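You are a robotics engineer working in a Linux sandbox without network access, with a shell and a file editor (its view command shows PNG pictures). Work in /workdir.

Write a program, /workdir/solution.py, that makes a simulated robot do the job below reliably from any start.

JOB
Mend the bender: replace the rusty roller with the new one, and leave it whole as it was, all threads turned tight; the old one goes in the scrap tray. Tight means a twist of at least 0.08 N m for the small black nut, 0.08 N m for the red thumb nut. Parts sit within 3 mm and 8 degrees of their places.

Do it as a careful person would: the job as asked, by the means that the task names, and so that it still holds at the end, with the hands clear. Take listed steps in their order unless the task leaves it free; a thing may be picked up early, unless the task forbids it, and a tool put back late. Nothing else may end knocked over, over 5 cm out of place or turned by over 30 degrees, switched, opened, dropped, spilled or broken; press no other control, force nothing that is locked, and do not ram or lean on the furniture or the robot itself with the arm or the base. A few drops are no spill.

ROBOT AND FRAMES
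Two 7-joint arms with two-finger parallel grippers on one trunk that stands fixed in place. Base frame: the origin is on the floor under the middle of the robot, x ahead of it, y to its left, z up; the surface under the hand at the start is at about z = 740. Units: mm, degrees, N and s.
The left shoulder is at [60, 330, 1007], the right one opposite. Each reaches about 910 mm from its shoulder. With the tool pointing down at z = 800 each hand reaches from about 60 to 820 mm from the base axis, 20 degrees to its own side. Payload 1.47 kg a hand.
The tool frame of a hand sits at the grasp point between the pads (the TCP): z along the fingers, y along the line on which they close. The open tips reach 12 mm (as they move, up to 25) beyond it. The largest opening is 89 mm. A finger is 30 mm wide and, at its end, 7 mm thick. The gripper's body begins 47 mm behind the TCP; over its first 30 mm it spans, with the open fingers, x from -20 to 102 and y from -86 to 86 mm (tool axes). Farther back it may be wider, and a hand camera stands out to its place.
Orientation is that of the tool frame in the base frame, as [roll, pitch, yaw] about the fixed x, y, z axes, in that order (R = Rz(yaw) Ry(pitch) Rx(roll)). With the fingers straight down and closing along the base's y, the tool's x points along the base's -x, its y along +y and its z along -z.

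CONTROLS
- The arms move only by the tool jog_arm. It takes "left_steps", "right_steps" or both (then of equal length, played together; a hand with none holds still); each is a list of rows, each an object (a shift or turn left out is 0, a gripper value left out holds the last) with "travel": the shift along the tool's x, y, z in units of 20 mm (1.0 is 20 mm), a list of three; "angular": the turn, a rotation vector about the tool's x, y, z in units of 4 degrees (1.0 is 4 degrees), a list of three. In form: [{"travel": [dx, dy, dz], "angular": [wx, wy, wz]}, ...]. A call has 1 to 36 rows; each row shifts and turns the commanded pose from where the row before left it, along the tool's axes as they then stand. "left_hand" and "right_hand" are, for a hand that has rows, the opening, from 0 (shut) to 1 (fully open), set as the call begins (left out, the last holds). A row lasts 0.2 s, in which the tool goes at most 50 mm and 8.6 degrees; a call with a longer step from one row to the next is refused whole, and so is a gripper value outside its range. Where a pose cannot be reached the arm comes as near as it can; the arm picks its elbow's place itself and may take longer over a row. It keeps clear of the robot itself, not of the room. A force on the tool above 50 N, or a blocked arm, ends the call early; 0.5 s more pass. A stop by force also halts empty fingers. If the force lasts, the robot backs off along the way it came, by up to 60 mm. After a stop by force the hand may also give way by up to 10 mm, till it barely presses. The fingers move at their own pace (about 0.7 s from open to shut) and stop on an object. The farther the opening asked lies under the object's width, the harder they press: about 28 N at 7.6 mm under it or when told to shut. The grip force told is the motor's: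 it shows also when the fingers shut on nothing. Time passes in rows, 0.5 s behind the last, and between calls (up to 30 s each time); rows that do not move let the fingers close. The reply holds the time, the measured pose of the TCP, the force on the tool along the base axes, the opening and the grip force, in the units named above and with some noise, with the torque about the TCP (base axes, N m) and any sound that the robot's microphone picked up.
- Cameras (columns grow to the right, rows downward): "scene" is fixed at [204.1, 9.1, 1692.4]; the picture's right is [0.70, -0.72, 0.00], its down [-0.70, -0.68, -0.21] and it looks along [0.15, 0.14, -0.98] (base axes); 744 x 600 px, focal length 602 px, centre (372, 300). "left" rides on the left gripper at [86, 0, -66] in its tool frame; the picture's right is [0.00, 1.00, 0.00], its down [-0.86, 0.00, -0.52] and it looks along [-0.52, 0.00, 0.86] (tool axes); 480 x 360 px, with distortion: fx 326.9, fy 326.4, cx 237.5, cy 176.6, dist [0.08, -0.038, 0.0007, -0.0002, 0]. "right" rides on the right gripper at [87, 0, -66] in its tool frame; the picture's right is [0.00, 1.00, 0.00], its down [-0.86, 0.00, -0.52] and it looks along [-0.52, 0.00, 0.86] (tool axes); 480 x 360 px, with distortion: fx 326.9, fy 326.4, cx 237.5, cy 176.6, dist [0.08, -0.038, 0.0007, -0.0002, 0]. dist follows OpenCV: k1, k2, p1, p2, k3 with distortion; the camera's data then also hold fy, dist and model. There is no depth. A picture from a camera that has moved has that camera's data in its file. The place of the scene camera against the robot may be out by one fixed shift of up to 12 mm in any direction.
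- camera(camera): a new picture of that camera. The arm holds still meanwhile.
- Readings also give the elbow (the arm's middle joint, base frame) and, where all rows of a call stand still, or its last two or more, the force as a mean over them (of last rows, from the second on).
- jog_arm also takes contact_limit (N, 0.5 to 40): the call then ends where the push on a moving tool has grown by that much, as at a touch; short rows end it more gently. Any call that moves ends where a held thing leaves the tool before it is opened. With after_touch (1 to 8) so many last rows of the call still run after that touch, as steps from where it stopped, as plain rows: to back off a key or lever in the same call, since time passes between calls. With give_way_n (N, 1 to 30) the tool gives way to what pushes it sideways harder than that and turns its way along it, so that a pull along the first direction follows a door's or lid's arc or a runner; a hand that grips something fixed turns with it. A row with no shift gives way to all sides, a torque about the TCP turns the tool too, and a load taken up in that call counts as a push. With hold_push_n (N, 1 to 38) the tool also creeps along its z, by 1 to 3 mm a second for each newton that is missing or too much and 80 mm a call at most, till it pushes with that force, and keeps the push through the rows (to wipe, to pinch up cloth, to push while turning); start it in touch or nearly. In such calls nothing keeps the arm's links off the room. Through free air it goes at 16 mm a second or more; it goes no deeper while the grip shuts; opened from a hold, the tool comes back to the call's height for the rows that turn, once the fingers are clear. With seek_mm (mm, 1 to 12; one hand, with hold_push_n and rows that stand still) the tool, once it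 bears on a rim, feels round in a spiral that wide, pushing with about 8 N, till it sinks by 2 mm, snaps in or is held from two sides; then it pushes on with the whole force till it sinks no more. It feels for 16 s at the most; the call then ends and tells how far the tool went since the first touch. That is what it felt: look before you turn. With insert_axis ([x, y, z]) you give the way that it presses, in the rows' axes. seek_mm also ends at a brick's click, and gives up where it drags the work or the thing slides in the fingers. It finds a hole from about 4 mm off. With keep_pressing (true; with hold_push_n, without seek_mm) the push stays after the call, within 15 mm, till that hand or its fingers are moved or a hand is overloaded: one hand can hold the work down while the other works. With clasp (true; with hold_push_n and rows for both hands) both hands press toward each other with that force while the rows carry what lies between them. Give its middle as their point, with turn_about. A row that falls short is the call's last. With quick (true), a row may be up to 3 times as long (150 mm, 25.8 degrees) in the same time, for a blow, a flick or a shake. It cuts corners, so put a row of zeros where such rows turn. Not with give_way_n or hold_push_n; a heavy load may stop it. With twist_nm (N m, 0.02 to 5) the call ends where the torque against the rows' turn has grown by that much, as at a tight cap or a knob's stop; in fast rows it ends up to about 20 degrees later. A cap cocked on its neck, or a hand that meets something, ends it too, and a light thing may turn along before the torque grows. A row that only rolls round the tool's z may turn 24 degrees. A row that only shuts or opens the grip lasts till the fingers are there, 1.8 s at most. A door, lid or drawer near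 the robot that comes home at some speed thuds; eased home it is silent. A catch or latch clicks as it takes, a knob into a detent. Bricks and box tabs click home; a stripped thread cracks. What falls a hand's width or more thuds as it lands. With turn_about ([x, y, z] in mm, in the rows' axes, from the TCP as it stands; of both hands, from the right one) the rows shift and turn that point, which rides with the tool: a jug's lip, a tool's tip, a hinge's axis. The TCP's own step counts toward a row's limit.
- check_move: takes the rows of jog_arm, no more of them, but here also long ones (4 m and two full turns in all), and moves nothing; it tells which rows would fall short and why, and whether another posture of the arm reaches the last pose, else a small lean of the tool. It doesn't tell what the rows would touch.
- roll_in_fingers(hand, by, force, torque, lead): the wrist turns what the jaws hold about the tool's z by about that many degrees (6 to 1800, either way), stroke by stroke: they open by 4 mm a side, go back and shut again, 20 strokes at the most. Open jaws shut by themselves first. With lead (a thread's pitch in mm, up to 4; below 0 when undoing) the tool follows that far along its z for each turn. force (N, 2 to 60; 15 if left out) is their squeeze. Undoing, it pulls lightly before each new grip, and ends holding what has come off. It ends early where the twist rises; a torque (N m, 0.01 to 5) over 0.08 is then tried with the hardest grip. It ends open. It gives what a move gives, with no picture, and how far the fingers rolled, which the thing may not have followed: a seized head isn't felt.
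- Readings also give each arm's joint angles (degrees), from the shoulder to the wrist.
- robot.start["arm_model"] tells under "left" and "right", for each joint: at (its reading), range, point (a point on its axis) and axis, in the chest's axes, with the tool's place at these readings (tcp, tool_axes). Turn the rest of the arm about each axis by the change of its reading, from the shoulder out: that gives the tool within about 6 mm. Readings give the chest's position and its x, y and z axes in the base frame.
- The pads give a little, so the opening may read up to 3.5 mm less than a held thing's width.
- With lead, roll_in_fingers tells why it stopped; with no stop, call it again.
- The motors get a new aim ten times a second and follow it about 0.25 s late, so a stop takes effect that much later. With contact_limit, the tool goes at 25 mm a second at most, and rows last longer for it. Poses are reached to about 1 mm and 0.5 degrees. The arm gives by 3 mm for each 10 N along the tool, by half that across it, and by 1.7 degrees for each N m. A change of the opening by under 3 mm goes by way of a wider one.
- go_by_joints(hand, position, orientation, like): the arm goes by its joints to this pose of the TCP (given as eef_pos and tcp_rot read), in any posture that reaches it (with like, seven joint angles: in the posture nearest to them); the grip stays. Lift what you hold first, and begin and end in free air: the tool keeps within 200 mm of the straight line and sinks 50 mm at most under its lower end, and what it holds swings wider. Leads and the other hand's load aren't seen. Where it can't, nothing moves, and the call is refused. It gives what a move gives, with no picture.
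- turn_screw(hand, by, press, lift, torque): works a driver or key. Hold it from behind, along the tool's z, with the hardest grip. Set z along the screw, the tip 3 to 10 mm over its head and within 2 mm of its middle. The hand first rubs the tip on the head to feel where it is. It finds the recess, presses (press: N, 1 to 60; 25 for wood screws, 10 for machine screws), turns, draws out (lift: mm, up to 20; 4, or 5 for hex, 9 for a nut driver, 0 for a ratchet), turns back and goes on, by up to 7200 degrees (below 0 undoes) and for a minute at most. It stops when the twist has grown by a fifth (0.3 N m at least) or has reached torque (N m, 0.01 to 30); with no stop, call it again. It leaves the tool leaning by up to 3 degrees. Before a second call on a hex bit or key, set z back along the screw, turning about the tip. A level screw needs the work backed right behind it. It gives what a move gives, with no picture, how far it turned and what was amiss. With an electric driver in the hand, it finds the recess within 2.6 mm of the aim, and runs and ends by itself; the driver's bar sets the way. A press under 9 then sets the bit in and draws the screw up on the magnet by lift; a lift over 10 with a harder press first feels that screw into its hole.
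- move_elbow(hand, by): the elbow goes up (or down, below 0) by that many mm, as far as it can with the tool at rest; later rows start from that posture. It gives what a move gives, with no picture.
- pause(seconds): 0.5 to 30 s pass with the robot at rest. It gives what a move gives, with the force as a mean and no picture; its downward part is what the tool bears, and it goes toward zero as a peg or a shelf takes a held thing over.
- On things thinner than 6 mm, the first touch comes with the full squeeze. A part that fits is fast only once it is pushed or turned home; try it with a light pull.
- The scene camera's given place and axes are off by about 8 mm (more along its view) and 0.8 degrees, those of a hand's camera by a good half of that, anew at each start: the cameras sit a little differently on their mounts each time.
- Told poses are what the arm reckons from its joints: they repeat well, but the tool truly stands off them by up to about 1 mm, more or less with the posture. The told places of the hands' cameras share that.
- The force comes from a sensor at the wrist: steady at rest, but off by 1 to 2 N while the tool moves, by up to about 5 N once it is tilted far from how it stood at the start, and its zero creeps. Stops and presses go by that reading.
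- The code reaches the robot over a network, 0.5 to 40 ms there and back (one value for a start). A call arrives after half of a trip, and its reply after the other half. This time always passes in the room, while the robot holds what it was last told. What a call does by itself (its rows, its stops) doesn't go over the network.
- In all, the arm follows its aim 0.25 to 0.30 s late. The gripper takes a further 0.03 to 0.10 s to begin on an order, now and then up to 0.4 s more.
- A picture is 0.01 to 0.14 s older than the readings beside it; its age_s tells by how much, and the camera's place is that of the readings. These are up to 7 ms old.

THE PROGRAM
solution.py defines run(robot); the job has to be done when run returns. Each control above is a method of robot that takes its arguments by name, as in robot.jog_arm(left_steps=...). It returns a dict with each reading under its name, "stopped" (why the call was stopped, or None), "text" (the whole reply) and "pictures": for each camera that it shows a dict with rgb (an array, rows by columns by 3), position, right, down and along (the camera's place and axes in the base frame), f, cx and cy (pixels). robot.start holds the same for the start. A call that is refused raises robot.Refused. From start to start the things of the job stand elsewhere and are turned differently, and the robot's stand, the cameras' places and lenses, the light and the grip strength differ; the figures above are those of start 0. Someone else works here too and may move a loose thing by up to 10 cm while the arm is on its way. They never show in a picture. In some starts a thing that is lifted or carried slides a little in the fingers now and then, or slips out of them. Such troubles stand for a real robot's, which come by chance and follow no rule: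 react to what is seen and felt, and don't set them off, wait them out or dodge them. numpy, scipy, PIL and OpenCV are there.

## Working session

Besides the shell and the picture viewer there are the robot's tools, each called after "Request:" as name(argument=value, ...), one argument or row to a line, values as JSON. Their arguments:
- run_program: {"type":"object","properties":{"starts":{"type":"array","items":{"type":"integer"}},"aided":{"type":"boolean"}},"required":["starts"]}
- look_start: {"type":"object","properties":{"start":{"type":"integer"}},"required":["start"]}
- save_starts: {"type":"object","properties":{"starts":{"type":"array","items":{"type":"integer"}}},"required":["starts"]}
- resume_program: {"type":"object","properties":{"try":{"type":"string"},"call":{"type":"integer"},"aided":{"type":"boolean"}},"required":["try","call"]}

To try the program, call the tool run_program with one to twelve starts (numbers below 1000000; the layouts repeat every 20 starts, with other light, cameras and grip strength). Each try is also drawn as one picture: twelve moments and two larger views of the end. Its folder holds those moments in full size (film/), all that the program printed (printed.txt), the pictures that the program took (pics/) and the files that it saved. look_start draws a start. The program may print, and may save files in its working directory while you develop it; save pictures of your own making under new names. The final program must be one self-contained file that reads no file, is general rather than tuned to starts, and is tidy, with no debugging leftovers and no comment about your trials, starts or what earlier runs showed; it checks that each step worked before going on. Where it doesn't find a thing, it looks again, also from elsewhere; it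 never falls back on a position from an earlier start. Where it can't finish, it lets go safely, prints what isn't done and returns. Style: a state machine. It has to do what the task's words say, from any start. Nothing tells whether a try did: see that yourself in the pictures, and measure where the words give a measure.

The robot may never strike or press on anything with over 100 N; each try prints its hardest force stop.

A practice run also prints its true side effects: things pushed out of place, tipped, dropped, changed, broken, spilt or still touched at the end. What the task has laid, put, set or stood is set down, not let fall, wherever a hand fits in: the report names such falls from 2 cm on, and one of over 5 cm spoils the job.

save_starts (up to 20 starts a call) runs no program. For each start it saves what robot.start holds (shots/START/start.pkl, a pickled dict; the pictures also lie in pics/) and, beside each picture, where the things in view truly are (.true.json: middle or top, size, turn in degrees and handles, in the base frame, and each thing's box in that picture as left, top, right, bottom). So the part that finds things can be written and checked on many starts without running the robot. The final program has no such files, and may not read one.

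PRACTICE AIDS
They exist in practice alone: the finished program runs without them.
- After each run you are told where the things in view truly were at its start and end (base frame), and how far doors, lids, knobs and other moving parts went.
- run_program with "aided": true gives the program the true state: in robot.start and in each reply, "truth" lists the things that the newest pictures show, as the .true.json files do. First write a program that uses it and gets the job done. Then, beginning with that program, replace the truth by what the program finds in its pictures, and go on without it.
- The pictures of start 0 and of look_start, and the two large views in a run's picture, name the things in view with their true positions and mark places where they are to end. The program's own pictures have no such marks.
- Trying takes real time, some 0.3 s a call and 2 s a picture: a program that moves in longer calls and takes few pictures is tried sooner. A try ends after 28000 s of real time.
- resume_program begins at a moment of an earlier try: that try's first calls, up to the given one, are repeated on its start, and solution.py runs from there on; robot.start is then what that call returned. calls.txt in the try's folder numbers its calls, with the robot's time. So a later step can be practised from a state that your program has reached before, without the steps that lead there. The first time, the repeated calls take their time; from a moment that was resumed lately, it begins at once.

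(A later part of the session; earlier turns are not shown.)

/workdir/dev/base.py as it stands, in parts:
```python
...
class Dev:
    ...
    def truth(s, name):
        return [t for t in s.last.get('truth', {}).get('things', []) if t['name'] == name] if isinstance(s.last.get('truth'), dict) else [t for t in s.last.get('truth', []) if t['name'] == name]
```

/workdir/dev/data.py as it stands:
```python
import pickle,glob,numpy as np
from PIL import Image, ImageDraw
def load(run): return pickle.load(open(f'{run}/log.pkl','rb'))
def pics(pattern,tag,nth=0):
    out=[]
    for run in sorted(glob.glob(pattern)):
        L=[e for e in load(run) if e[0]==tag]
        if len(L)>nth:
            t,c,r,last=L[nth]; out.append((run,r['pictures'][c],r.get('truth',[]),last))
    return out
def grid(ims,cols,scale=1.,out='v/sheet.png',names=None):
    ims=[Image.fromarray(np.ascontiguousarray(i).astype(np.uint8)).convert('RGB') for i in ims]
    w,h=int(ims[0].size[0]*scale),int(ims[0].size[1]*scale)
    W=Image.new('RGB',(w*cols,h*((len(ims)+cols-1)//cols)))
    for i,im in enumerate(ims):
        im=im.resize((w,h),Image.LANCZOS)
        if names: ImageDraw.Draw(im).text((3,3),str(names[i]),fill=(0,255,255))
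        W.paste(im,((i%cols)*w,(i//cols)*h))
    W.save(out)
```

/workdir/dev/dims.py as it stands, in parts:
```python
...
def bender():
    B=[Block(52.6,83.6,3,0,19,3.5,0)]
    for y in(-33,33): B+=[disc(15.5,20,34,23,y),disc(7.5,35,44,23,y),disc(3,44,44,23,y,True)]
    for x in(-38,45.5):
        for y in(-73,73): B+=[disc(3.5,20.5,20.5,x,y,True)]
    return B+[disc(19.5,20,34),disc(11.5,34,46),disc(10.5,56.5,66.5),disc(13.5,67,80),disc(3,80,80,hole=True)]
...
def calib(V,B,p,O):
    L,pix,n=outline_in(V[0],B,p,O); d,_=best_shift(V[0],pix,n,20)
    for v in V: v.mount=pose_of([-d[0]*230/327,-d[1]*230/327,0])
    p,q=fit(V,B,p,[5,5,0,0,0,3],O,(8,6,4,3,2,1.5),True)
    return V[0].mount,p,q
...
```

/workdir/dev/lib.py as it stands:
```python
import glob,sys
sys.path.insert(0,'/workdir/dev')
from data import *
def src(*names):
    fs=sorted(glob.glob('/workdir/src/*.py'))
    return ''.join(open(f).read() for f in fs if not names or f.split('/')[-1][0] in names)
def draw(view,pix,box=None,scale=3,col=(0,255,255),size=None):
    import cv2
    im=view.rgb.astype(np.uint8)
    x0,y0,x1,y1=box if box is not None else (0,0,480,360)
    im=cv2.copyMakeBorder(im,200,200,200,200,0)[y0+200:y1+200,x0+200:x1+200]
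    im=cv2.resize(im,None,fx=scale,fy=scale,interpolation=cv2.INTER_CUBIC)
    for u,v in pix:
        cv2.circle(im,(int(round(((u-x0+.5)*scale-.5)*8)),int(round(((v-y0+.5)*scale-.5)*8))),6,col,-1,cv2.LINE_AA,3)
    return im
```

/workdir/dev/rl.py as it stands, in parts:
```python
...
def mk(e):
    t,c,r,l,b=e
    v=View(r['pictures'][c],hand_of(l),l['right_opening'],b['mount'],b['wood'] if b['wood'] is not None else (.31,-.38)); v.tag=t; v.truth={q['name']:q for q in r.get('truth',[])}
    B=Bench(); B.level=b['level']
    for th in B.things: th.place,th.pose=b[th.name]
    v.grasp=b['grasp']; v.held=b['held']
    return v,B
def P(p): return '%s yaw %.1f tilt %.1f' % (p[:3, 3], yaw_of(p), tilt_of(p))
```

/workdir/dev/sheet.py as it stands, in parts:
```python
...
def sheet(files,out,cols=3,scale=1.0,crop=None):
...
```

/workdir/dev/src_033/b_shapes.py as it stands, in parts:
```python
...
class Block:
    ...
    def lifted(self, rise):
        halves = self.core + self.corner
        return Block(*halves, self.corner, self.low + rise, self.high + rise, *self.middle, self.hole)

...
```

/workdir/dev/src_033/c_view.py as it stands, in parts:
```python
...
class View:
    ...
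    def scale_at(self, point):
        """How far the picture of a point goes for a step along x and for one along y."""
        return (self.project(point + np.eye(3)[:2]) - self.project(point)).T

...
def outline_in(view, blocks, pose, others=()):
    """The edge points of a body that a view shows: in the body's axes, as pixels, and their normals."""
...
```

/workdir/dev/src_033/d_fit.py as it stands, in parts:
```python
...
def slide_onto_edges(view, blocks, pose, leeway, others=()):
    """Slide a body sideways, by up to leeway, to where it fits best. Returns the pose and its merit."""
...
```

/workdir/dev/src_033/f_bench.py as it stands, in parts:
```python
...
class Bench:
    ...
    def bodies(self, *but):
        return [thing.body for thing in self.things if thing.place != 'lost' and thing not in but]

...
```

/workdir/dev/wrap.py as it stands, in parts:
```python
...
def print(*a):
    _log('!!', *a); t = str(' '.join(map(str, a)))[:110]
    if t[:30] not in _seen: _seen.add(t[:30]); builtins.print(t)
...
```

```bash
cd /workdir; sed -n 400,800p src/g_job.py; cat dev/wrap.py
```

```text
            return self.park_left_arm
        if self.held and hand.holds(self.held):
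            if self.depth_on_post() > 3:
                self.good_grasp = False
                if hand.move(raised(hand.aim, self.depth_on_post()), shift=4, contact_limit=10):
                    self.let_go('lost')
        elif self.held:
            self.let_go('lost')
        if not self.held:
            hand.rise_to(bench.level + 120, shift=4, contact_limit=10)
        if hand.is_wound_up or not self.held:
            self.unwind()
        return self.decide

    def search(self):
        thing, bench = self.part, self.bench
        self.hand.rise_to(bench.level + 150)
        self.hand.grip(FULL_OPENING)
        searches = [self.search_table]
        if thing.seat and thing.pose is not None:
            searches.insert(gap(thing.pose[:3, 3], bench.post) > 40, self.search_post)
        for search in searches:
            pose = search(thing)
            if pose is not None:
                bench.note(thing, pose)
                return self.decide
        self.vain_searches += 1
        if self.vain_searches == MOST_VAIN_SEARCHES:
            return self.give_up
        for part in bench.loose_near(thing):
            bench.lose(part)
        raise Setback(f'the {thing.name} is not to be seen')

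    def search_post(self, part):
        bench = self.bench
        self.travel(self.choose(camera_aimed_at(bench.post + [0, -10, 60], 190, yaw) for yaw in (-30, -90)))
        turns = range(-45, 45, 6) if part.period == 90 else range(-90, 90, 4)
        pose, score = self.seen_on_post(self.look_at_post(), part, np.arange(part.seat, THREAD_START + 2, 2.5), turns)
        if score > SURE + 0.1:
            return bench.on_post(part, yaw_of(pose), pose[2, 3] - bench.level)
        return self.confirm(part, bench.on_post(part, yaw_of(part.pose), PLATE_TOP)) if part is bench.crank else None

    def search_table(self, thing):
        tried = []
        for views in self.searching_views(thing):
            found = [sighting for view in views for sighting in self.bench.sightings(view, thing)]
            for pose, score in sorted(found, key=lambda sighting: -sighting[1])[:4]:
                if score > 0.15 and all(gap(pose[:3, 3], place) > 12 for place in tried):
                    tried.append(pose[:3, 3])
                    pose = self.confirm(thing, pose)
                    if pose is not None:
                        return pose
        return None

    def searching_views(self, thing):
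        x, y = self.bench.post[:2]
        yield self.overview if thing.pose is None else [self.look_down_at(*thing.pose[:2, 3], 300)]
        for ahead, aside in [(0, 0), (0, -200), (0, 200), (170, -120), (170, 120), (-80, -100), (-80, 100)]:
            yield [self.look_down_at(x + ahead, y + aside, 420)]

    def close_views(self, point, distance):
        """Views of a point from two sides, as far as the arm gets there."""
        outward = self.hand.bearing(point) - 180
        lean = np.interp(gap(point, self.hand.shoulder), [480, 750], [0, 35])
        for side in [(outward - 20, lean), (outward, lean + 10)], [(outward + 70, 0), (outward + 45, lean)]:
            try:
                yield self.look_from(self.choose(camera_aimed_at(point, distance + more, *way)
                                                 for more in (0, 50, 120) for way in side))
            except Setback as setback:
                print(f'no close view from one side: {setback}')

    def confirm(self, thing, near):
        """The pose of a thing, upright or not, if close views show it near the given one."""
        bench, others = self.bench, self.bench.bodies(thing)
        views = list(self.close_views(carry(near, thing.middle), 260 if thing is bench.tray else 190))
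        found = [settle(view, thing, near, 12, FINE_TURNS if thing.period else [0], others) for view in views]
        poses = [pose for pose, score in found if score > SURE]
        if poses and (thing is bench.tray or len(poses) == len(views) and gap(poses[0][:3, 3], poses[-1][:3, 3]) < 2.5):
            return poses[0]
        if len(views) < 2 or thing is bench.tray:
            return None
        pose, score = bench.tumbled(views, thing, near)
        if score < SURE - 0.04 * self.vain_searches:
            return None
        level = bench.level_at(carry(pose, thing.middle))
        height = level if abs(pose[2, 3] - level) < 4 else pose[2, 3]
        return pose if tilt_of(pose) > ASKEW else upright(*pose[:2, 3], height, yaw_of(pose))

    # ------------------------------------------------------------ states: handling the parts

    def take(self):
        part, bench, hand = self.part, self.bench, self.hand
        if len(self.misses) >= MOST_MISSES and part not in bench.stack:
            self.misses.clear()
            return self.drag_out
        for _ in range(4):
            plan = self.plan_grip(part)
            if plan is None:
                return self.make_room
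            grip, opening = plan
            self.travel(raised(grip, max(30, CRUISE - part.hold.over)), opening)
            if not self.is_still_there(part):
                bench.lose(part)
                return self.decide
            grip = min(self.grips_of(part), key=lambda option: unlikeness(option, grip))
            if gap(grip[:3, 3], hand.aim[:3, 3]) < 3 and np.abs(grip - hand.aim)[:3, :3].max() < 0.1:
                break
        hand.go(raised(grip, hand.aim[2, 3] - grip[2, 3] - 5))
        self.close_on(part, grip)
        return self.lift

    def make_room(self):
        """Where the hand cannot get at a part, take away the neighbour that is in the way, if there is one."""
        blocked, bench = self.part, self.bench
        for part in bench.loose_near(blocked):
            if self.plan_grip(blocked, part) and self.plan_grip(part):
                self.part = part
                bench.strike_out(carry(part.pose, part.skin))
                return self.take
        if blocked in bench.stack:
            raise Setback(f'the hand cannot get at the {blocked.name}')
        return self.drag_out

    def drag_out(self):
        """Press lightly on a cornered part with the shut fingers, and draw it into the open."""
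        part, bench, hand = self.part, self.bench, self.hand
        points = carry(part.pose, part.skin)
        heights = points[:, 2]
        top, upper = points[heights > heights.max() - 1].mean(0), points[heights > heights.mean()]
        pull = max((DRAG * heading(angle) for angle in range(0, 360, 15)),
                   key=lambda pull: sum(bench.clearance(upper + share * pull, part) for share in (0.1, 0.2, 0.5, 1)))
        touches = (pose_of(top, hand_axes(hand.bearing(top) - 180 + side)) @ pose_of([along, 0, -tip_reach(0)])
                   for along in (0, 11, -11) for side in sorted(range(-120, 140, 15), key=abs))
        touches = (touch for touch in touches if bench.clearance(carry(shifted(touch, pull), hand_skin(0)), part) > 2)
        touch = self.choose(touches, 0, margin=3, least=0, but=[part])
        self.travel(raised(touch, 25), 0)
        if hand.move(raised(touch, -5), shift=1.5, contact_limit=2):
            hand.move(shifted(hand.aim, pull), shift=2, hold_push_n=4)
        for thing in [part, *bench.loose_near(part)[:1]]:
            bench.lose(thing)
        raise Setback(f'the fingers had no room round the {part.name}')

    def lift(self):
        part, bench, hand = self.held, self.bench, self.hand
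        rise = self.depth_on_post() if part in bench.stack else 12
        if not self.good_grasp:
            bench.strike_out(carry(part.pose, part.skin))
        bench.lose(part)
        part.place = 'hand'
        hand.go(raised(hand.aim, max(rise, 1)), shift=5, contact_limit=15)
        return self.decide

    def unscrew(self):
        self.nut_tight = False
        self.grip_nut(-90)
        for _ in range(6):
            if 'come off' in self.roll_nut(-1080):
                self.held, self.good_grasp = self.bench.nut, False
                return self.lift
        raise Setback('the thumb nut does not come off')

    def grip_nut(self, yaw):
        nut = self.bench.nut
        self.travel(raised(grip_of(nut, upright(*nut.pose[:3, 3], yaw)), 30), nut.width + PLAY)
        self.look_at_post()
        grip = grip_of(nut, upright(*nut.pose[:3, 3], yaw))
        self.hand.go(raised(grip, 22))
        self.close_on(nut, grip)
        self.held = None

    def roll_nut(self, angle, **options):
        """Roll the thumb nut along its thread. Returns why that stopped; if it did not, the hand keeps up with it."""
        bench, hand, nut = self.bench, self.hand, self.bench.nut
        stopped = hand.use('roll_in_fingers', by=angle, lead=math.copysign(PITCH, angle), **options)
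        if not stopped:
            height = nut.pose[2, 3] - bench.level - hand.reply['fingers rolled'] / 360 * PITCH
            nut.pose = bench.on_post(nut, 0, np.clip(height, nut.seat, THREAD_START))
            hand.go(raised(hand.aim, grip_of(nut, nut.pose)[2, 3] - hand.aim[2, 3]), shift=2)
        return stopped

    def put_aside(self):
        """Set the held part down on bare wood; where it meets something too early, try another place."""
        part, bench, hand = self.held, self.bench, self.hand
        standing = replace(part, toppled=False)
        spare, too_high = hand_skin(standing.width + PLAY + 16), None

        def is_roomy(pose):
            points = np.vstack([carry(grip_of(standing, pose), spare), carry(pose, part.skin)])
            return bench.clearance(points, part) > (30 if part.toppled else 10)

        def grip_at(pose):
            *_, yaw, _, lean = hand.stance_for(pose @ np.linalg.inv(self.grasp))
            axes = hand_axes(yaw, np.clip(lean, *LEAN_RANGE))
            return self.resting(axes, np.r_[carry(pose, part.middle)[:2], bench.level])

        for _ in range(6):
            places = itertools.islice(filter(is_roomy, bench.free_places(standing, hand.shoulder)), 120)
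            grip = self.choose(map(grip_at, places), part.width + PLAY)
            view = self.look_from(raised(grip, 30))
            if part.toppled or bench.shows_bare(view, bench.landing(part, grip @ self.grasp), part):
                early = self.touch_down(grip)
                if early < 8 or too_high is not None and abs(early - too_high) < 3:
                    self.leave('loose')
                    return self.decide
                too_high = early
            bench.strike_out(carry(grip @ self.grasp, part.skin))
        raise Setback(f'there is no free place for the {part.name}')

    def scrap(self):
        bench, hand, tray = self.bench, self.hand, self.bench.tray
        for _ in range(4):
            floor = tray.pose[:3, 3] + [0, 0, TRAY_FLOOR]
            grip = self.choose((self.resting(hand_axes(hand.bearing(floor) - 180 + side, lean), floor)
                                for lean in (0, 12, 22, 32, 42) for side in (0, 25, -25, 50, -50)), but=[tray])
            view = self.look_from(raised(grip, 60))
            if not self.sees(view, tray):
                found = sightings(view, tray, bench.level, floor, 140, bench.bodies(tray))
                if not found or found[0][1] < SURE:
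                    bench.lose(tray)
                    return self.decide
                tray.pose = found[0][0]
            tray.place = 'loose'
            if gap(tray.pose[:3, 3], floor) < 12:
                break
        hand.go(raised(grip, 22), shift=4, contact_limit=4)
        if self.touch_down(grip) > 12:
            raise Setback('the rusty roller does not get down in the tray')
        self.leave('tray')
        return self.decide

    def tighten_guides(self):
        bench, hand = self.bench, self.hand
        for guide in GUIDES:
            nut = carry(bench.bender.pose, [*guide, GUIDE_NUT_FOOT + 1.5 + tip_reach(GUIDE_NUT_WIDTH)])
            radial = math.degrees(math.atan2(*(nut - bench.post)[1::-1]))
            yaw = min((radial, radial - 180), key=lambda angle: abs(wrap(angle + 90)))
            start = pose_of(nut, hand_axes(yaw + 12))
            self.travel(raised(start, 25), GUIDE_NUT_WIDTH + 10)
            for _ in range(40):
                hand.go(start, shift=4, contact_limit=6)
                hand.grip(0)
                if abs(hand.opening - GUIDE_NUT_WIDTH) > 3:
                    hand.grip(GUIDE_NUT_WIDTH + 10)
                    raise Setback('the fingers did not close on a small black nut')
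                tight = self.twist(24, GUIDE_TWIST)
                hand.grip(GUIDE_NUT_WIDTH + 10)
                if tight:
                    break
            else:
                raise Setback('a small black nut does not get tight')
        self.guides_tight = True
        return self.decide

    def put_on(self):
        part, bench, hand = self.held, self.bench, self.hand
        seat = THREAD_START if part is bench.nut else part.seat

        def grip_at(height, peck=np.zeros(3), twist=0.0):
            return shifted(bench.on_post(part, bench.crank_yaw + twist, height), peck) @ np.linalg.inv(self.grasp)

        if not hand.wrist_allows(grip_at(seat)):
            self.good_grasp = False
            return self.decide
        self.travel(grip_at(OVER_POST))
        grasp, share = self.seen_in_hand(self.look_at_post())
        if share < SURE or np.linalg.norm((grasp - self.grasp)[:3, 3]) > 1.4:
            self.good_grasp = False
            raise Setback(f'the {part.name} has slid in the fingers')
        self.grasp = grasp
        twists = itertools.cycle([0, 3, -3] if part is bench.crank else [0])
        height, home = POST_TOP, grip_at(seat)[2, 3]
        for peck, twist in zip(PECKS, twists):
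            hand.go(grip_at(height + 2.5, peck, twist), shift=2)
            for limit in (7, 11):
                hand.move(raised(hand.aim, home - 1.5 - hand.aim[2, 3]), shift=1.5, give_way_n=1, contact_limit=limit)
                if not hand.holds(part):
                    raise Setback(f'the {part.name} has left the fingers')
                if hand.pose[2, 3] < home + 1.5:
                    return self.start_thread if part is bench.nut else self.leave_on_post
            height = seat + hand.pose[2, 3] - home
        raise Setback(f'the {part.name} does not go on the post')

    def leave_on_post(self):
        part, bench, hand = self.held, self.bench, self.hand
        self.let_go('post')
        part.pose = bench.on_post(part, yaw_of(part.pose))
        bench.stack.append(part)
        hand.go(raised(hand.aim, 40), shift=15, rest=2)
        if not self.sees_on_post(self.look_at_post(), part):
            bench.lose(part)
        return self.decide

    def start_thread(self):
        """Turn the thumb nut under a light push till it no longer lifts off."""
        bench, hand, nut = self.bench, self.hand, self.bench.nut
        first = hand.stance
        for _ in range(4):
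            here = hand.stance
            last = hand.bearing(here) + WRIST_MIDDLE - WRIST_RANGE + 10
            hand.move(np.r_[here[:3], last, 0, 0], hold_push_n=4)
            here = hand.stance
            if hand.move(here + [0, 0, 3.5, 0, 0, 0], shift=0.5, contact_limit=4):
                self.let_go('post')
                nut.pose = bench.on_post(nut, 0, THREAD_START - 0.5)
                bench.stack.append(nut)
                return self.screw_on
            if here[2] < first[2] - 3.5:
                self.grasp = self.grasp @ nut.flip
                raise Setback('the thumb nut slides over its thread, so it is face down')
            hand.move(here, shift=0.7, contact_limit=4)
            hand.grip(nut.width + PLAY)
            hand.go(here + [0, 0, 0, 240, 0, 0])
            hand.grip(0)
        raise Setback('the thumb nut does not take to its thread')

    def screw_on(self):
        bench, hand, nut = self.bench, self.hand, self.bench.nut
        self.grip_nut(-40)
        if not any('torque' in self.roll_nut(1800, torque=NUT_TWIST) for _ in range(4)):
            print('the thumb nut turns without getting tight')
            return self.unscrew
        hand.go(raised(hand.aim, 25), shift=15)
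        rise = self.feel_nut() - self.nut_level
        nut.pose = bench.on_post(nut, 0, nut.seat + max(rise, 0))
        if rise > 1.8:
            print('the thumb nut binds before it is home')
            return self.unscrew
        self.grip_nut(-60)
        self.nut_tight = self.twist(15, NUT_TWIST)
        hand.grip(nut.width + PLAY)
        hand.go(raised(hand.aim, 30), shift=15)
        return self.decide

    # ------------------------------------------------------------ states: the end

    def inspect(self):
        """Look at the finished bender and into the tray."""
        bench = self.bench
        for yaw in (-20, -160, -90):
            self.travel(camera_aimed_at(bench.post + [0, -20, 50], 200, yaw), FULL_OPENING)
            view = self.look_at_post()
            if all(self.sees_on_post(view, part) for part in (bench.crank, bench.nut)) and self.stack_is_right():
                break
        else:
            raise Setback('the bender does not look as it did')
        if self.confirm(bench.rusty, bench.landing(bench.rusty, bench.rusty.pose)) is None:
            bench.lose(bench.tray)
            return self.decide
        return self.withdraw

    def withdraw(self):
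        self.travel(self.choose(camera_aimed_at(self.bench.post, 400, yaw, 15) for yaw in (-90, -140)), FULL_OPENING)
        print('The bender is mended and the rusty roller is in the scrap tray.')

    def give_up(self):
        """Set down what is held, get clear, and tell what is left to do."""
        bench, hand = self.bench, self.hand
        if self.held:
            with contextlib.suppress(Setback, self.robot.Refused):
                self.put_aside()
        if self.held:
            hand.move(raised(hand.aim, bench.level + 20 - hand.aim[2, 3]), shift=2, contact_limit=3)
        hand.grip(hand.opening + PLAY)
        hand.rise_to(bench.level + 250, shift=5, contact_limit=10)
        left = [f'the {part.name} is not on the post' for part in bench.goal if part not in bench.stack]
        left += ['the rusty roller is not in the tray'] * (bench.rusty.place != 'tray')
        left += ['the small black nuts are not checked'] * (not self.guides_tight)
        left += ['the thumb nut is not tight'] * (not self.nut_tight)
        print('Not done:', '; '.join(left or ['the result is not checked']))


def run(robot):
    Job(robot).run()


# ======================= development wrapper (not part of the final program)
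import builtins, pickle, time, traceback
_out = open('out.txt', 'w')
def _log(*a): builtins.print(*a, file=_out, flush=True)
_seen = set()
def print(*a):
    _log('!!', *a); t = str(' '.join(map(str, a)))[:110]
    if t[:30] not in _seen: _seen.add(t[:30]); builtins.print(t)
np.set_printoptions(precision=2, suppress=True, linewidth=200)
class _Spy:
    def __init__(s, robot):
        s.r = robot; s.start = robot.start; s.Refused = robot.Refused; s.last = robot.start; s.log = []; s.T = {}; s.state = ''; s.n = 0; s.job = None
        s.note(robot.start)
    def note(s, r):
        for t in r.get('truth', []):
            o = s.T.get(t['name'])
            if 'centre' in t and 'yaw' in t and not any(k in t['name'] for k in ('blue', 'black', 'brass')):
                if o and (np.abs(np.subtract(o['centre'], t['centre'])).max() > 1 or abs(o['yaw'] - t['yaw']) > 2 or abs(o['tilt'] - t['tilt']) > 2):
                    _log('      TRUTH', t['name'], t['centre'], t['yaw'], 'tilt', t['tilt'], t['foot_top_z'])
                    s.T[t['name']] = t
                elif not o: s.T[t['name']] = t
    def __getattr__(s, name):
        def call(**kw):
            r = getattr(s.r, name)(**kw); s.n += 1
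            if name == 'camera':
                j = s.job
                belief = {t.name: (t.place, None if t.pose is None else t.pose.copy()) for t in j.bench.things}
                belief.update(mount=j.mount.copy(), wood=j.wood, level=j.bench.level, grasp=None if j.grasp is None else j.grasp.copy(), held=j.held and j.held.name)
                s.log.append((s.state, kw['camera'], r, {k: v for k, v in s.last.items() if k not in ('pictures', 'truth', 'arm_model')}, belief))
                _log('   #%d pic %d' % (s.n, len(s.log) - 1))
            elif name != 'check_move':
                s.last = r
                h = kw.get('hand') or ('left' if 'left_steps' in kw else 'right')
                opts = {k: (round(v, 2) if isinstance(v, float) else v) for k, v in kw.items() if not k.endswith('steps') and k not in ('hand', 'position', 'orientation', 'like')}
                rpy = r[h + '_tcp_rot']; st = stance_of(pose_of(r[h + '_eef_pos'], Rotation.from_euler('xyz', rpy, degrees=True).as_matrix()), -130)
                extra = [l for l in r['text'].split('\n') if any(k in l for k in ('leant', 'ound', 'short', 'rolled', 'out of'))]
                _log('   #%d %s %s t%.0f' % (s.n, name[:4], len(kw.get(h + '_steps', [])), r['time_s']), st.round(1), 'F', r[h + '_force'], 'Mz', r[h + '_moment'][2], 'op', r[h + '_opening'], 'J7', r[h + '_joint angles'][6], opts or '', (r['stopped'] or '')[:75], extra or '')
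            elif 'short' in r['text']: _log('   #%d check' % s.n, r['text'][-110:])
            s.note(r)
            return r
        return call
def _trace(cls, name, show=None):
    f = getattr(cls, name)
    def g(self, *a, **k):
        if show is None:
            self.robot.state = name; _log('STATE', name, self.part and self.part.name, 'cpu %.0f' % time.process_time())
            try: return f(self, *a, **k)
            except (Setback, self.robot.Refused): raise
            except Exception: _log(traceback.format_exc()); raise
        r = f(self, *a, **k); _log('     ', name, show(self, a, r)); return r
    g.__name__ = name
    setattr(cls, name, g)
def _p(p): return '%s yaw %.1f tilt %.1f' % (p[:3, 3], yaw_of(p), tilt_of(p))
for _n in 'park_left_arm find_bender survey measure_bender recover search take lift unscrew put_aside scrap tighten_guides put_on leave_on_post start_thread screw_on inspect withdraw give_up make_room drag_out'.split():
    if hasattr(Job, _n): _trace(Job, _n)
_trace(Job, 'seen_on_post', lambda s, a, r: '%s %s q %.2f' % (a[1].name, _p(r[0]), r[1]))
_trace(Job, 'seen_in_hand', lambda s, a, r: '%s %s (was %s) q %.2f' % (s.held.name, r[0][:3, 3], s.grasp[:3, 3], r[1]))
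_trace(Job, 'look_at_post', lambda s, a, r: _p(s.bench.bender.pose))
def _spy_fn(name, show):
    f = globals()[name]
    def g(*a, **k):
        r = f(*a, **k)
        if traceback.extract_stack(limit=2)[0].name != '<listcomp>' and traceback.extract_stack(limit=2)[0].name != 'sightings': _log('     ', name, show(a, r))
        return r
    globals()[name] = g
_spy_fn('settle', lambda a, r: '%s %s q %.2f' % (a[1].name, _p(r[0]), r[1]))
_spy_fn('sightings', lambda a, r: a[1].name + ' ' + '; '.join('%s q %.2f' % (p[:3, 3].round(), q) for p, q in r[:4]))
_trace(Bench, 'tumbled', lambda s, a, r: '%s %s q %.2f' % (a[1].name, _p(r[0]), r[1]))
_spy_fn('calibrated', lambda a, r: '%s q %.2f mount %s' % (_p(r[0]), r[1], a[0][0].mount[:3, 3]))
def run(robot):
    spy = _Spy(robot); spy.job = job = Job(spy)
    try: job.run()
    finally:
        pickle.dump(spy.log, open('log.pkl', 'wb')); _log('END cpu %.0f setbacks %d' % (time.process_time(), job.setbacks))
```

```bash
cd /workdir; head -60 runs/034_start81/out.txt | cut -c1-220; grep -n calibrated runs/034_start81/out.txt | cut -c1-200; cat dev/rl.py dev/show.py
```

```text
STATE park_left_arm None cpu 0
   #1 go_b 0 t2 [ 652.7  204.6 1499.5    5.6   22.5  -71.2] F [-1.3, -1.4, -0.1] Mz 0.25 op 88.9 J7 -162.7   
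STATE find_bender None cpu 0
   #2 jog_ 3 t3 [ 453.8  -87.8 1139.6    0.1   -0.1   -0.1] F [0.0, 0.1, 0.1] Mz 0.0 op 88.9 J7 -148.6 {'right_hand': 1.0}  
   #4 jog_ 27 t9 [ 401.8   -0.2 1149.6 -179.9    0.2   31.3] F [-0.1, -0.2, -0.1] Mz 0.03 op 88.9 J7 48.5   
   #5 pic 0
      sightings bender [340.  16. 740.] q 0.50; [342.  94. 740.] q 0.12; [511.  21. 740.] q 0.04; [634. -15. 740.] q 0.00
STATE survey None cpu 2
   #7 jog_ 8 t12 [ 321.9  196.3 1149.4 -180.1    0.1   31. ] F [-0.1, 0.1, 0.0] Mz 0.0 op 88.9 J7 87.3   
   #8 pic 1
   #10 jog_ 8 t15 [ 431.5   15.8 1149.3 -180.1    0.1   31.1] F [0.0, 0.2, -0.2] Mz 0.0 op 88.9 J7 49.9   
   #11 pic 2
   #13 jog_ 7 t17 [ 321.1 -133.6 1148.4 -180.1    0.1   31.1] F [0.1, 0.2, -0.1] Mz 0.0 op 88.9 J7 31.2   
   #14 pic 3
STATE measure_bender None cpu 2
   #16 jog_ 11 t19 [ 350.4   32.4  890.7 -235.    -0.1    0. ] F [-0.1, 0.0, 0.1] Mz 0.0 op 88.9 J7 116.3   
   #17 pic 4
   #19 jog_ 11 t22 [ 368.3    3.6  933.5 -170.2    0.3    0.1] F [0.0, 0.1, 0.0] Mz 0.0 op 88.9 J7 50.1   
   #20 pic 5
   #22 jog_ 24 t28 [323.6  39.  889.1 -10.1  -0.2   0. ] F [0.0, 0.1, 0.1] Mz 0.0 op 88.9 J7 -76.9   
   #23 pic 6
   #25 jog_ 10 t30 [342.2  65.7 949.3 -70.1  -0.   -0.1] F [-0.1, 0.0, 0.0] Mz -0.01 op 88.9 J7 -27.2   
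   #26 pic 7
   #28 jog_ 5 t32 [340.1  12.6 872.1 -90.3   0.2   0.1] F [0.1, 0.2, 0.0] Mz 0.01 op 88.9 J7 -8.8   
   #29 pic 8
      calibrated [353.51  20.22 740.  ] yaw -0.2 tilt 0.0 q 0.34 mount [-5.81  6.21  1.57]
!! measure_bender: the views of the bender do not agree
STATE recover None cpu 4
STATE park_left_arm None cpu 4
   #30 go_b 0 t34 [ 652.8  204.3 1499.5    5.5   22.6  -71.4] F [-1.5, -1.6, -0.2] Mz 0.28 op 88.9 J7 -162.6   
STATE find_bender None cpu 4
   #31 jog_ 7 t36 [ 340.4   12.2 1139.8  -90.3    0.1    0.2] F [0.3, -0.2, -0.3] Mz -0.01 op 88.9 J7 -17.9 {'right_hand': 1.0}  
   #32 go_b 0 t39 [ 368.5  -18.8 1112.  -115.1   -1.7    0.5] F [0.1, -0.2, 0.1] Mz 0.0 op 88.9 J7 -20.1   
   #34 jog_ 12 t42 [ 401.7    0.5 1148.8 -179.9    0.1   30.7] F [0.0, 0.0, -0.2] Mz 0.01 op 88.9 J7 54.4   
   #35 pic 9
      sightings bender [340.  16. 740.] q 0.41; [339.  97. 740.] q 0.12; [513.  21. 740.] q 0.04; [629. -26. 740.] q 0.01
STATE survey None cpu 5
   #37 jog_ 8 t45 [ 321.9  196.  1148.4 -179.9    0.1   30.7] F [0.1, -0.1, -0.2] Mz 0.01 op 88.9 J7 83.9   
   #38 pic 10
   #40 jog_ 8 t47 [ 431.    16.1 1149.  -179.9    0.1   30.7] F [-0.2, -0.2, -0.2] Mz 0.03 op 88.9 J7 54.6   
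   #41 pic 11
   #43 jog_ 7 t49 [ 321.7 -133.7 1149.3 -179.9    0.1   30.7] F [-0.1, 0.0, -0.1] Mz 0.01 op 88.9 J7 40.3   
   #44 pic 12
STATE measure_bender None cpu 5
   #46 jog_ 11 t52 [ 350.    31.4  889.8 -235.    -0.     0.2] F [0.0, 0.0, 0.1] Mz 0.0 op 88.9 J7 110.0   
   #47 pic 13
   #49 jog_ 11 t55 [ 367.4    3.4  933.1 -170.1    0.    -0.1] F [0.0, 0.1, 0.0] Mz 0.0 op 88.9 J7 36.7   
   #50 pic 14
   #52 jog_ 24 t60 [323.3  38.6 891.9 -10.1   0.1  -0.1] F [0.1, 0.0, 0.1] Mz 0.0 op 88.9 J7 -113.0   
   #53 pic 15
   #55 jog_ 10 t63 [341.6  66.5 950.5 -70.1  -0.    0. ] F [0.0, 0.2, 0.1] Mz 0.0 op 88.9 J7 -52.3   
   #56 pic 16
   #58 jog_ 5 t64 [340.   12.2 873.9 -90.1   0.3  -0.3] F [0.0, 0.3, 0.0] Mz 0.01 op 88.9 J7 -37.5   
   #59 pic 17
      calibrated [353.73  16.79 740.  ] yaw -0.1 tilt 0.0 q 0.33 mount [-0.83 -3.54  7.95]
!! measure_bender: the views of the bender do not agree
STATE recover None cpu 6
STATE park_left_arm None cpu 6
   #60 go_b 0 t67 [ 653.2  204.3 1499.2    5.5   22.6  -71.4] F [-1.1, -1.3, -0.4] Mz 0.23 op 88.9 J7 -162.6   
STATE find_bender None cpu 6
26:      calibrated [353.51  20.22 740.  ] yaw -0.2 tilt 0.0 q 0.34 mount [-5.81  6.21  1.57]
55:      calibrated [353.73  16.79 740.  ] yaw -0.1 tilt 0.0 q 0.33 mount [-0.83 -3.54  7.95]
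84:      calibrated [353.31  17.47 740.  ] yaw 0.3 tilt 0.0 q 0.44 mount [-2.7  -2.69 12.38]
112:      calibrated [353.7   17.07 740.  ] yaw 0.2 tilt 0.0 q 0.34 mount [-1.01 -2.35  8.95]
141:      calibrated [353.7   17.11 740.  ] yaw -0.2 tilt 0.0 q 0.28 mount [-2.74  1.01  2.52]
170:      calibrated [353.72  16.74 740.  ] yaw 0.0 tilt 0.0 q 0.34 mount [-0.99 -3.41  7.96]
199:      calibrated [352.62  20.58 740.  ] yaw -0.3 tilt 0.0 q 0.25 mount [-2.92  3.62 -1.03]
228:      calibrated [353.62  20.21 740.  ] yaw -0.0 tilt 0.0 q 0.34 mount [-5.77  6.1   0.94]
257:      calibrated [353.65  16.86 740.  ] yaw 0.2 tilt 0.0 q 0.34 mount [-1.   -2.63  8.54]
286:      calibrated [352.71  20.59 740.  ] yaw -0.2 tilt 0.0 q 0.31 mount [-4.22  5.1   1.51]
315:      calibrated [353.71  16.86 740.  ] yaw 0.0 tilt 0.0 q 0.35 mount [-1.02 -2.84  8.15]
343:      calibrated [353.76  16.57 740.  ] yaw -0.0 tilt 0.0 q 0.32 mount [-1.04 -3.55  7.16]
372:      calibrated [353.48  16.58 740.  ] yaw -0.3 tilt 0.0 q 0.30 mount [-4.17 -7.25  4.07]
401:      calibrated [353.62  20.14 740.  ] yaw -0.3 tilt 0.0 q 0.32 mount [-5.28  5.    2.34]
430:      calibrated [353.42  17.32 740.  ] yaw 0.3 tilt 0.0 q 0.37 mount [-2.45 -3.89 10.99]
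458:      calibrated [353.65  20.18 740.  ] yaw -0.3 tilt 0.0 q 0.33 mount [-5.61  4.7   1.51]
487:      calibrated [353.68  20.07 740.  ] yaw -0.1 tilt 0.0 q 0.33 mount [-5.23  4.64  1.66]
516:      calibrated [351.75  19.94 740.  ] yaw -0.9 tilt 0.0 q 0.31 mount [-4.56  6.67 -1.18]
544:      calibrated [353.71  19.57 740.  ] yaw -0.4 tilt 0.0 q 0.33 mount [-5.64  2.53  2.87]
573:      calibrated [353.29  19.39 740.  ] yaw -0.4 tilt 0.0 q 0.30 mount [-5.28  5.08  3.23]
602:      calibrated [353.54  19.97 740.  ] yaw -0.2 tilt 0.0 q 0.32 mount [-5.69  6.14  1.78]
631:      calibrated [353.72  16.91 740.  ] yaw -0.0 tilt 0.0 q 0.35 mount [-1.21 -2.22  9.12]
660:      calibrated [353.46  19.9  740.  ] yaw -0.7 tilt 0.0 q 0.29 mount [-4.94  5.45  3.27]
689:      calibrated [353.66  20.18 740.  ] yaw -0.2 tilt 0.0 q 0.34 mount [-5.55  6.27  1.97]
from lib import *
exec(src('a','b','c','d','e','f'))
np.set_printoptions(precision=2,suppress=True,linewidth=200)
def hand_of(l): return pose_of(l['right_eef_pos'],Rotation.from_euler('xyz',l['right_tcp_rot'],degrees=True).as_matrix())
def mk(e):
    t,c,r,l,b=e
    v=View(r['pictures'][c],hand_of(l),l['right_opening'],b['mount'],b['wood'] if b['wood'] is not None else (.31,-.38)); v.tag=t; v.truth={q['name']:q for q in r.get('truth',[])}
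    B=Bench(); B.level=b['level']
    for th in B.things: th.place,th.pose=b[th.name]
    v.grasp=b['grasp']; v.held=b['held']
    return v,B
def P(p): return '%s yaw %.1f tilt %.1f' % (p[:3, 3], yaw_of(p), tilt_of(p))
# show.py run idx... : pictures with believed things drawn
from rl import *
import sys
L=load('runs/'+sys.argv[1]); ims=[]
for i in map(int,sys.argv[2:]):
    e=L[i]; im=np.ascontiguousarray(np.asarray(e[2]['pictures'][e[1]]['rgb'],np.uint8))
    ims.append(cv2.resize(im,(720,540)))
while len(ims)%2: ims.append(ims[0]*0)
cv2.imwrite('v/sheet.png',np.vstack([np.hstack(ims[k:k+2]) for k in range(0,len(ims),2)])[...,::-1])
```

```bash
cd /workdir; grep -h "calibrated" runs/0[23]*/out.txt | sed 's/.* q \([0-9.]*\) mount/\1/' | sort | awk '{print}' | head -50
```

```text
0.25 [-2.92  3.62 -1.03]
0.28 [-2.74  1.01  2.52]
0.29 [-4.94  5.45  3.27]
0.30 [-4.17 -7.25  4.07]
0.30 [-5.28  5.08  3.23]
0.31 [-4.22  5.1   1.51]
0.31 [-4.56  6.67 -1.18]
0.32 [-1.04 -3.55  7.16]
0.32 [-5.28  5.    2.34]
0.32 [-5.69  6.14  1.78]
0.33 [-0.83 -3.54  7.95]
0.33 [-5.23  4.64  1.66]
0.33 [-5.61  4.7   1.51]
0.33 [-5.64  2.53  2.87]
0.34 [-0.99 -3.41  7.96]
0.34 [-1.   -2.63  8.54]
0.34 [-1.01 -2.35  8.95]
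0.34 [-5.55  6.27  1.97]
0.34 [-5.77  6.1   0.94]
0.34 [-5.81  6.21  1.57]
0.35 [-1.02 -2.84  8.15]
0.35 [-1.21 -2.22  9.12]
0.37 [-2.45 -3.89 10.99]
0.44 [-2.7  -2.69 12.38]
0.70 [3.08 2.97 3.06]
0.71 [-2.38  1.58  9.56]
0.72 [ 2.25 -4.64 -5.53]
0.72 [ 2.46 -4.58 -5.58]
0.73 [ 1.    4.19 -5.21]
0.73 [ 1.23 -0.86  4.94]
0.73 [ 1.3   4.06 -5.  ]
0.73 [ 1.67  0.12 -1.74]
0.73 [ 4.12  2.95 -0.97]
0.73 [ 4.48  1.86 -0.55]
0.73 [-0.85 -0.3   3.93]
0.73 [-0.96 -0.33  3.81]
0.73 [-3.66 -1.01 -3.75]
0.73 [1.23 0.57 4.19]
0.73 [1.29 5.37 7.07]
0.73 [3.03 4.73 1.8 ]
0.73 [3.15 4.74 1.81]
0.73 [3.6  4.59 1.9 ]
0.74 [ 1.53 -0.73  4.92]
0.74 [ 2.85  0.93 -1.67]
0.74 [ 2.95 -3.74 -9.95]
0.74 [-0.09  3.52 12.15]
0.74 [-0.27  3.7  12.22]
0.74 [-1.11  4.43 -1.37]
0.74 [-1.19  4.55 -1.26]
0.74 [-2.34 -0.93 -2.76]
```

```bash
cd /workdir; cat dev/lib.py; cat > dev/t26.py <<'E'
from rl import *
L=load('runs/034_start81')
V=[mk(L[i]) for i in range(4,9)]
views=[v for v,_ in V]; B=V[0][1]
print(views[0].truth.keys())
for k,t in views[0].truth.items(): print(k,t.get('centre'),t.get('yaw'),t.get('foot_top_z'))
print(P(B.bender.pose))
blocks=B.bender.blocks+[b.lifted(B.nut.seat) for b in B.nut.blocks]
others=B.bodies(B.bender,B.nut)
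ims=[]
for v in views:
    im=cv2.resize(v.rgb.astype(np.uint8),None,fx=1.5,fy=1.5)
    _,px,_=outline_in(v,blocks,B.bender.pose,others)
    for p in px: cv2.circle(im,tuple((p*1.5).round().astype(int)),1,(255,0,255),-1)
    s,m=slide_onto_edges(v,blocks,B.bender.pose,14,others)
    print(P(s),m, np.linalg.norm(v.scale_at(B.post),2))
    _,px,_=outline_in(v,blocks,s,others)
    for p in px: cv2.circle(im,tuple((p*1.5).round().astype(int)),1,(0,255,255),-1)
    ims.append(im)
ims.append(ims[0]*0)
cv2.imwrite('v/sheet.png',np.vstack([np.hstack(ims[k:k+2]) for k in range(0,6,2)])[...,::-1])
E
python3 dev/t26.py
```

```text
import glob,sys
sys.path.insert(0,'/workdir/dev')
from data import *
def src(*names):
    fs=sorted(glob.glob('/workdir/src/*.py'))
    return ''.join(open(f).read() for f in fs if not names or f.split('/')[-1][0] in names)
def draw(view,pix,box=None,scale=3,col=(0,255,255),size=None):
    import cv2
    im=view.rgb.astype(np.uint8)
    x0,y0,x1,y1=box if box is not None else (0,0,480,360)
    im=cv2.copyMakeBorder(im,200,200,200,200,0)[y0+200:y1+200,x0+200:x1+200]
    im=cv2.resize(im,None,fx=scale,fy=scale,interpolation=cv2.INTER_CUBIC)
    for u,v in pix:
        cv2.circle(im,(int(round(((u-x0+.5)*scale-.5)*8)),int(round(((v-y0+.5)*scale-.5)*8))),6,col,-1,cv2.LINE_AA,3)
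    return im
dict_keys(['new roller', 'brass guide roller', 'crank', 'white spacer', 'small black nut', 'red thumb nut', 'rusty roller', 'scrap', 'scrap tray', 'bender leaflet', 'pick carton', 'wax tin', 'knob carton', 'pickup carton'])
new roller [438.0, 119.0, 758.0] 168.0 [740.0, 776.0]
brass guide roller [376.0, -13.0, 767.0] -90.0 [760.0, 774.0]
crank [353.0, -14.0, 805.0] -90.0 [783.0, 828.0]
white spacer [353.0, 20.0, 802.0] -90.0 [796.0, 807.0]
small black nut [376.0, -13.0, 779.0] -90.0 [775.0, 784.0]
red thumb nut [353.0, 20.0, 813.0] -90.0 [807.0, 820.0]
rusty roller [353.0, 20.0, 778.0] -90.0 [760.0, 796.0]
scrap None -60.0 None
scrap tray [307.0, 247.0, 754.0] -60.0 [740.0, 768.0]
bender leaflet [592.0, 131.0, 873.0] -91.0 [740.0, 1005.0]
pick carton [353.0, -290.0, 749.0] -82.0 [740.0, 758.0]
wax tin [273.0, -300.0, 749.0] -90.0 [740.0, 759.0]
knob carton [433.0, -300.0, 752.0] -96.0 [740.0, 764.0]
pickup carton [518.0, -290.0, 753.0] -86.0 [740.0, 766.0]
[340.45  15.89 740.  ] yaw 0.1 tilt 0.0
[352.96  13.22 740.  ] yaw 0.1 tilt 0.0 0.375547856092453 1.4665743487087257
[355.18  17.19 740.  ] yaw 0.1 tilt 0.0 0.389156311750412 1.1788462833354716
[358.04  24.71 740.  ] yaw 0.1 tilt 0.0 0.33929362893104553 1.3808511763019176
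[356.64  11.94 740.  ] yaw 0.1 tilt 0.0 0.33778542280197144 1.0826522933877507
[350.2   28.66 740.  ] yaw 0.1 tilt 0.0 0.26379263401031494 1.5465503998612875
```

View /workdir/v/sheet.png

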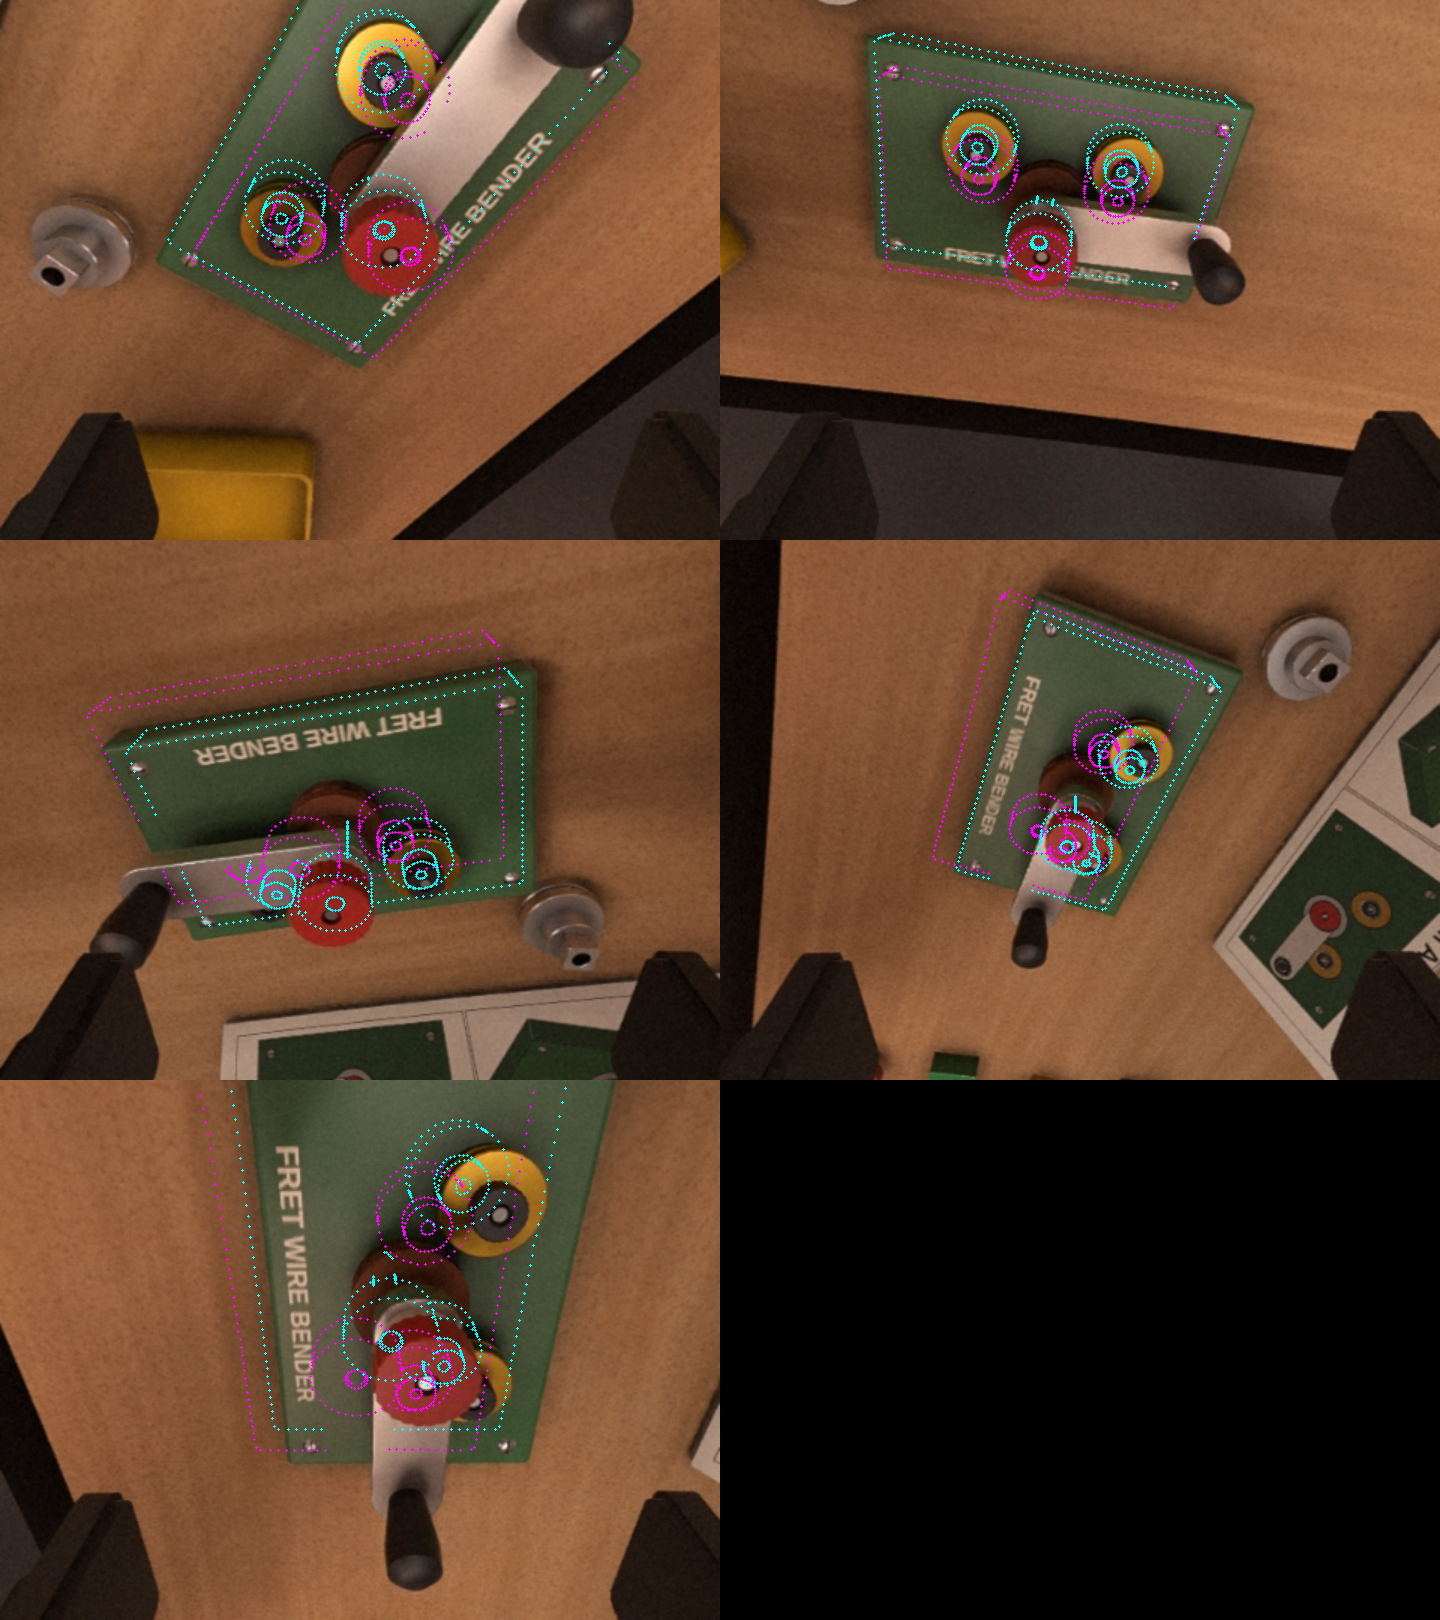

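```bash
cd /workdir; cat > dev/t27.py <<'E'
# dataset of calibration views
from rl import *
import pickle,os
D={}
for run in sorted(glob.glob('runs/0[123]*')):
    if not os.path.exists(run+'/log.pkl'): continue
    st=run.split('_')[-1]
    try: L=load(run)
    except Exception as e: print(run,e); continue
    idx=[i for i,e in enumerate(L) if e[0]=='measure_bender'][:5]
    fb=[i for i,e in enumerate(L) if e[0]=='find_bender']
    if len(idx)<5 or not fb or not isinstance(L[idx[0]][4],dict): continue
    last=L[-1][4]
    D[st]=(run,[L[i] for i in idx],L[max(i for i in fb if i<idx[0])],last['mount'])
print(len(D))
pickle.dump(D,open('/tmp/calib.pkl','wb'))
M=np.array([np.r_[d[3][:3,3],Rotation.from_matrix(d[3][:3,:3]).as_rotvec(degrees=True)] for d in D.values()])
print(M.mean(0),M.std(0),np.abs(M).max(0))
E
python3 dev/t27.py
```

```text
81
[ 0.53  0.73 -0.57  0.02  0.05 -0.05] [2.52 2.51 4.95 0.27 0.26 0.19] [ 6.06  6.51 12.75  0.68  0.71  0.54]
```

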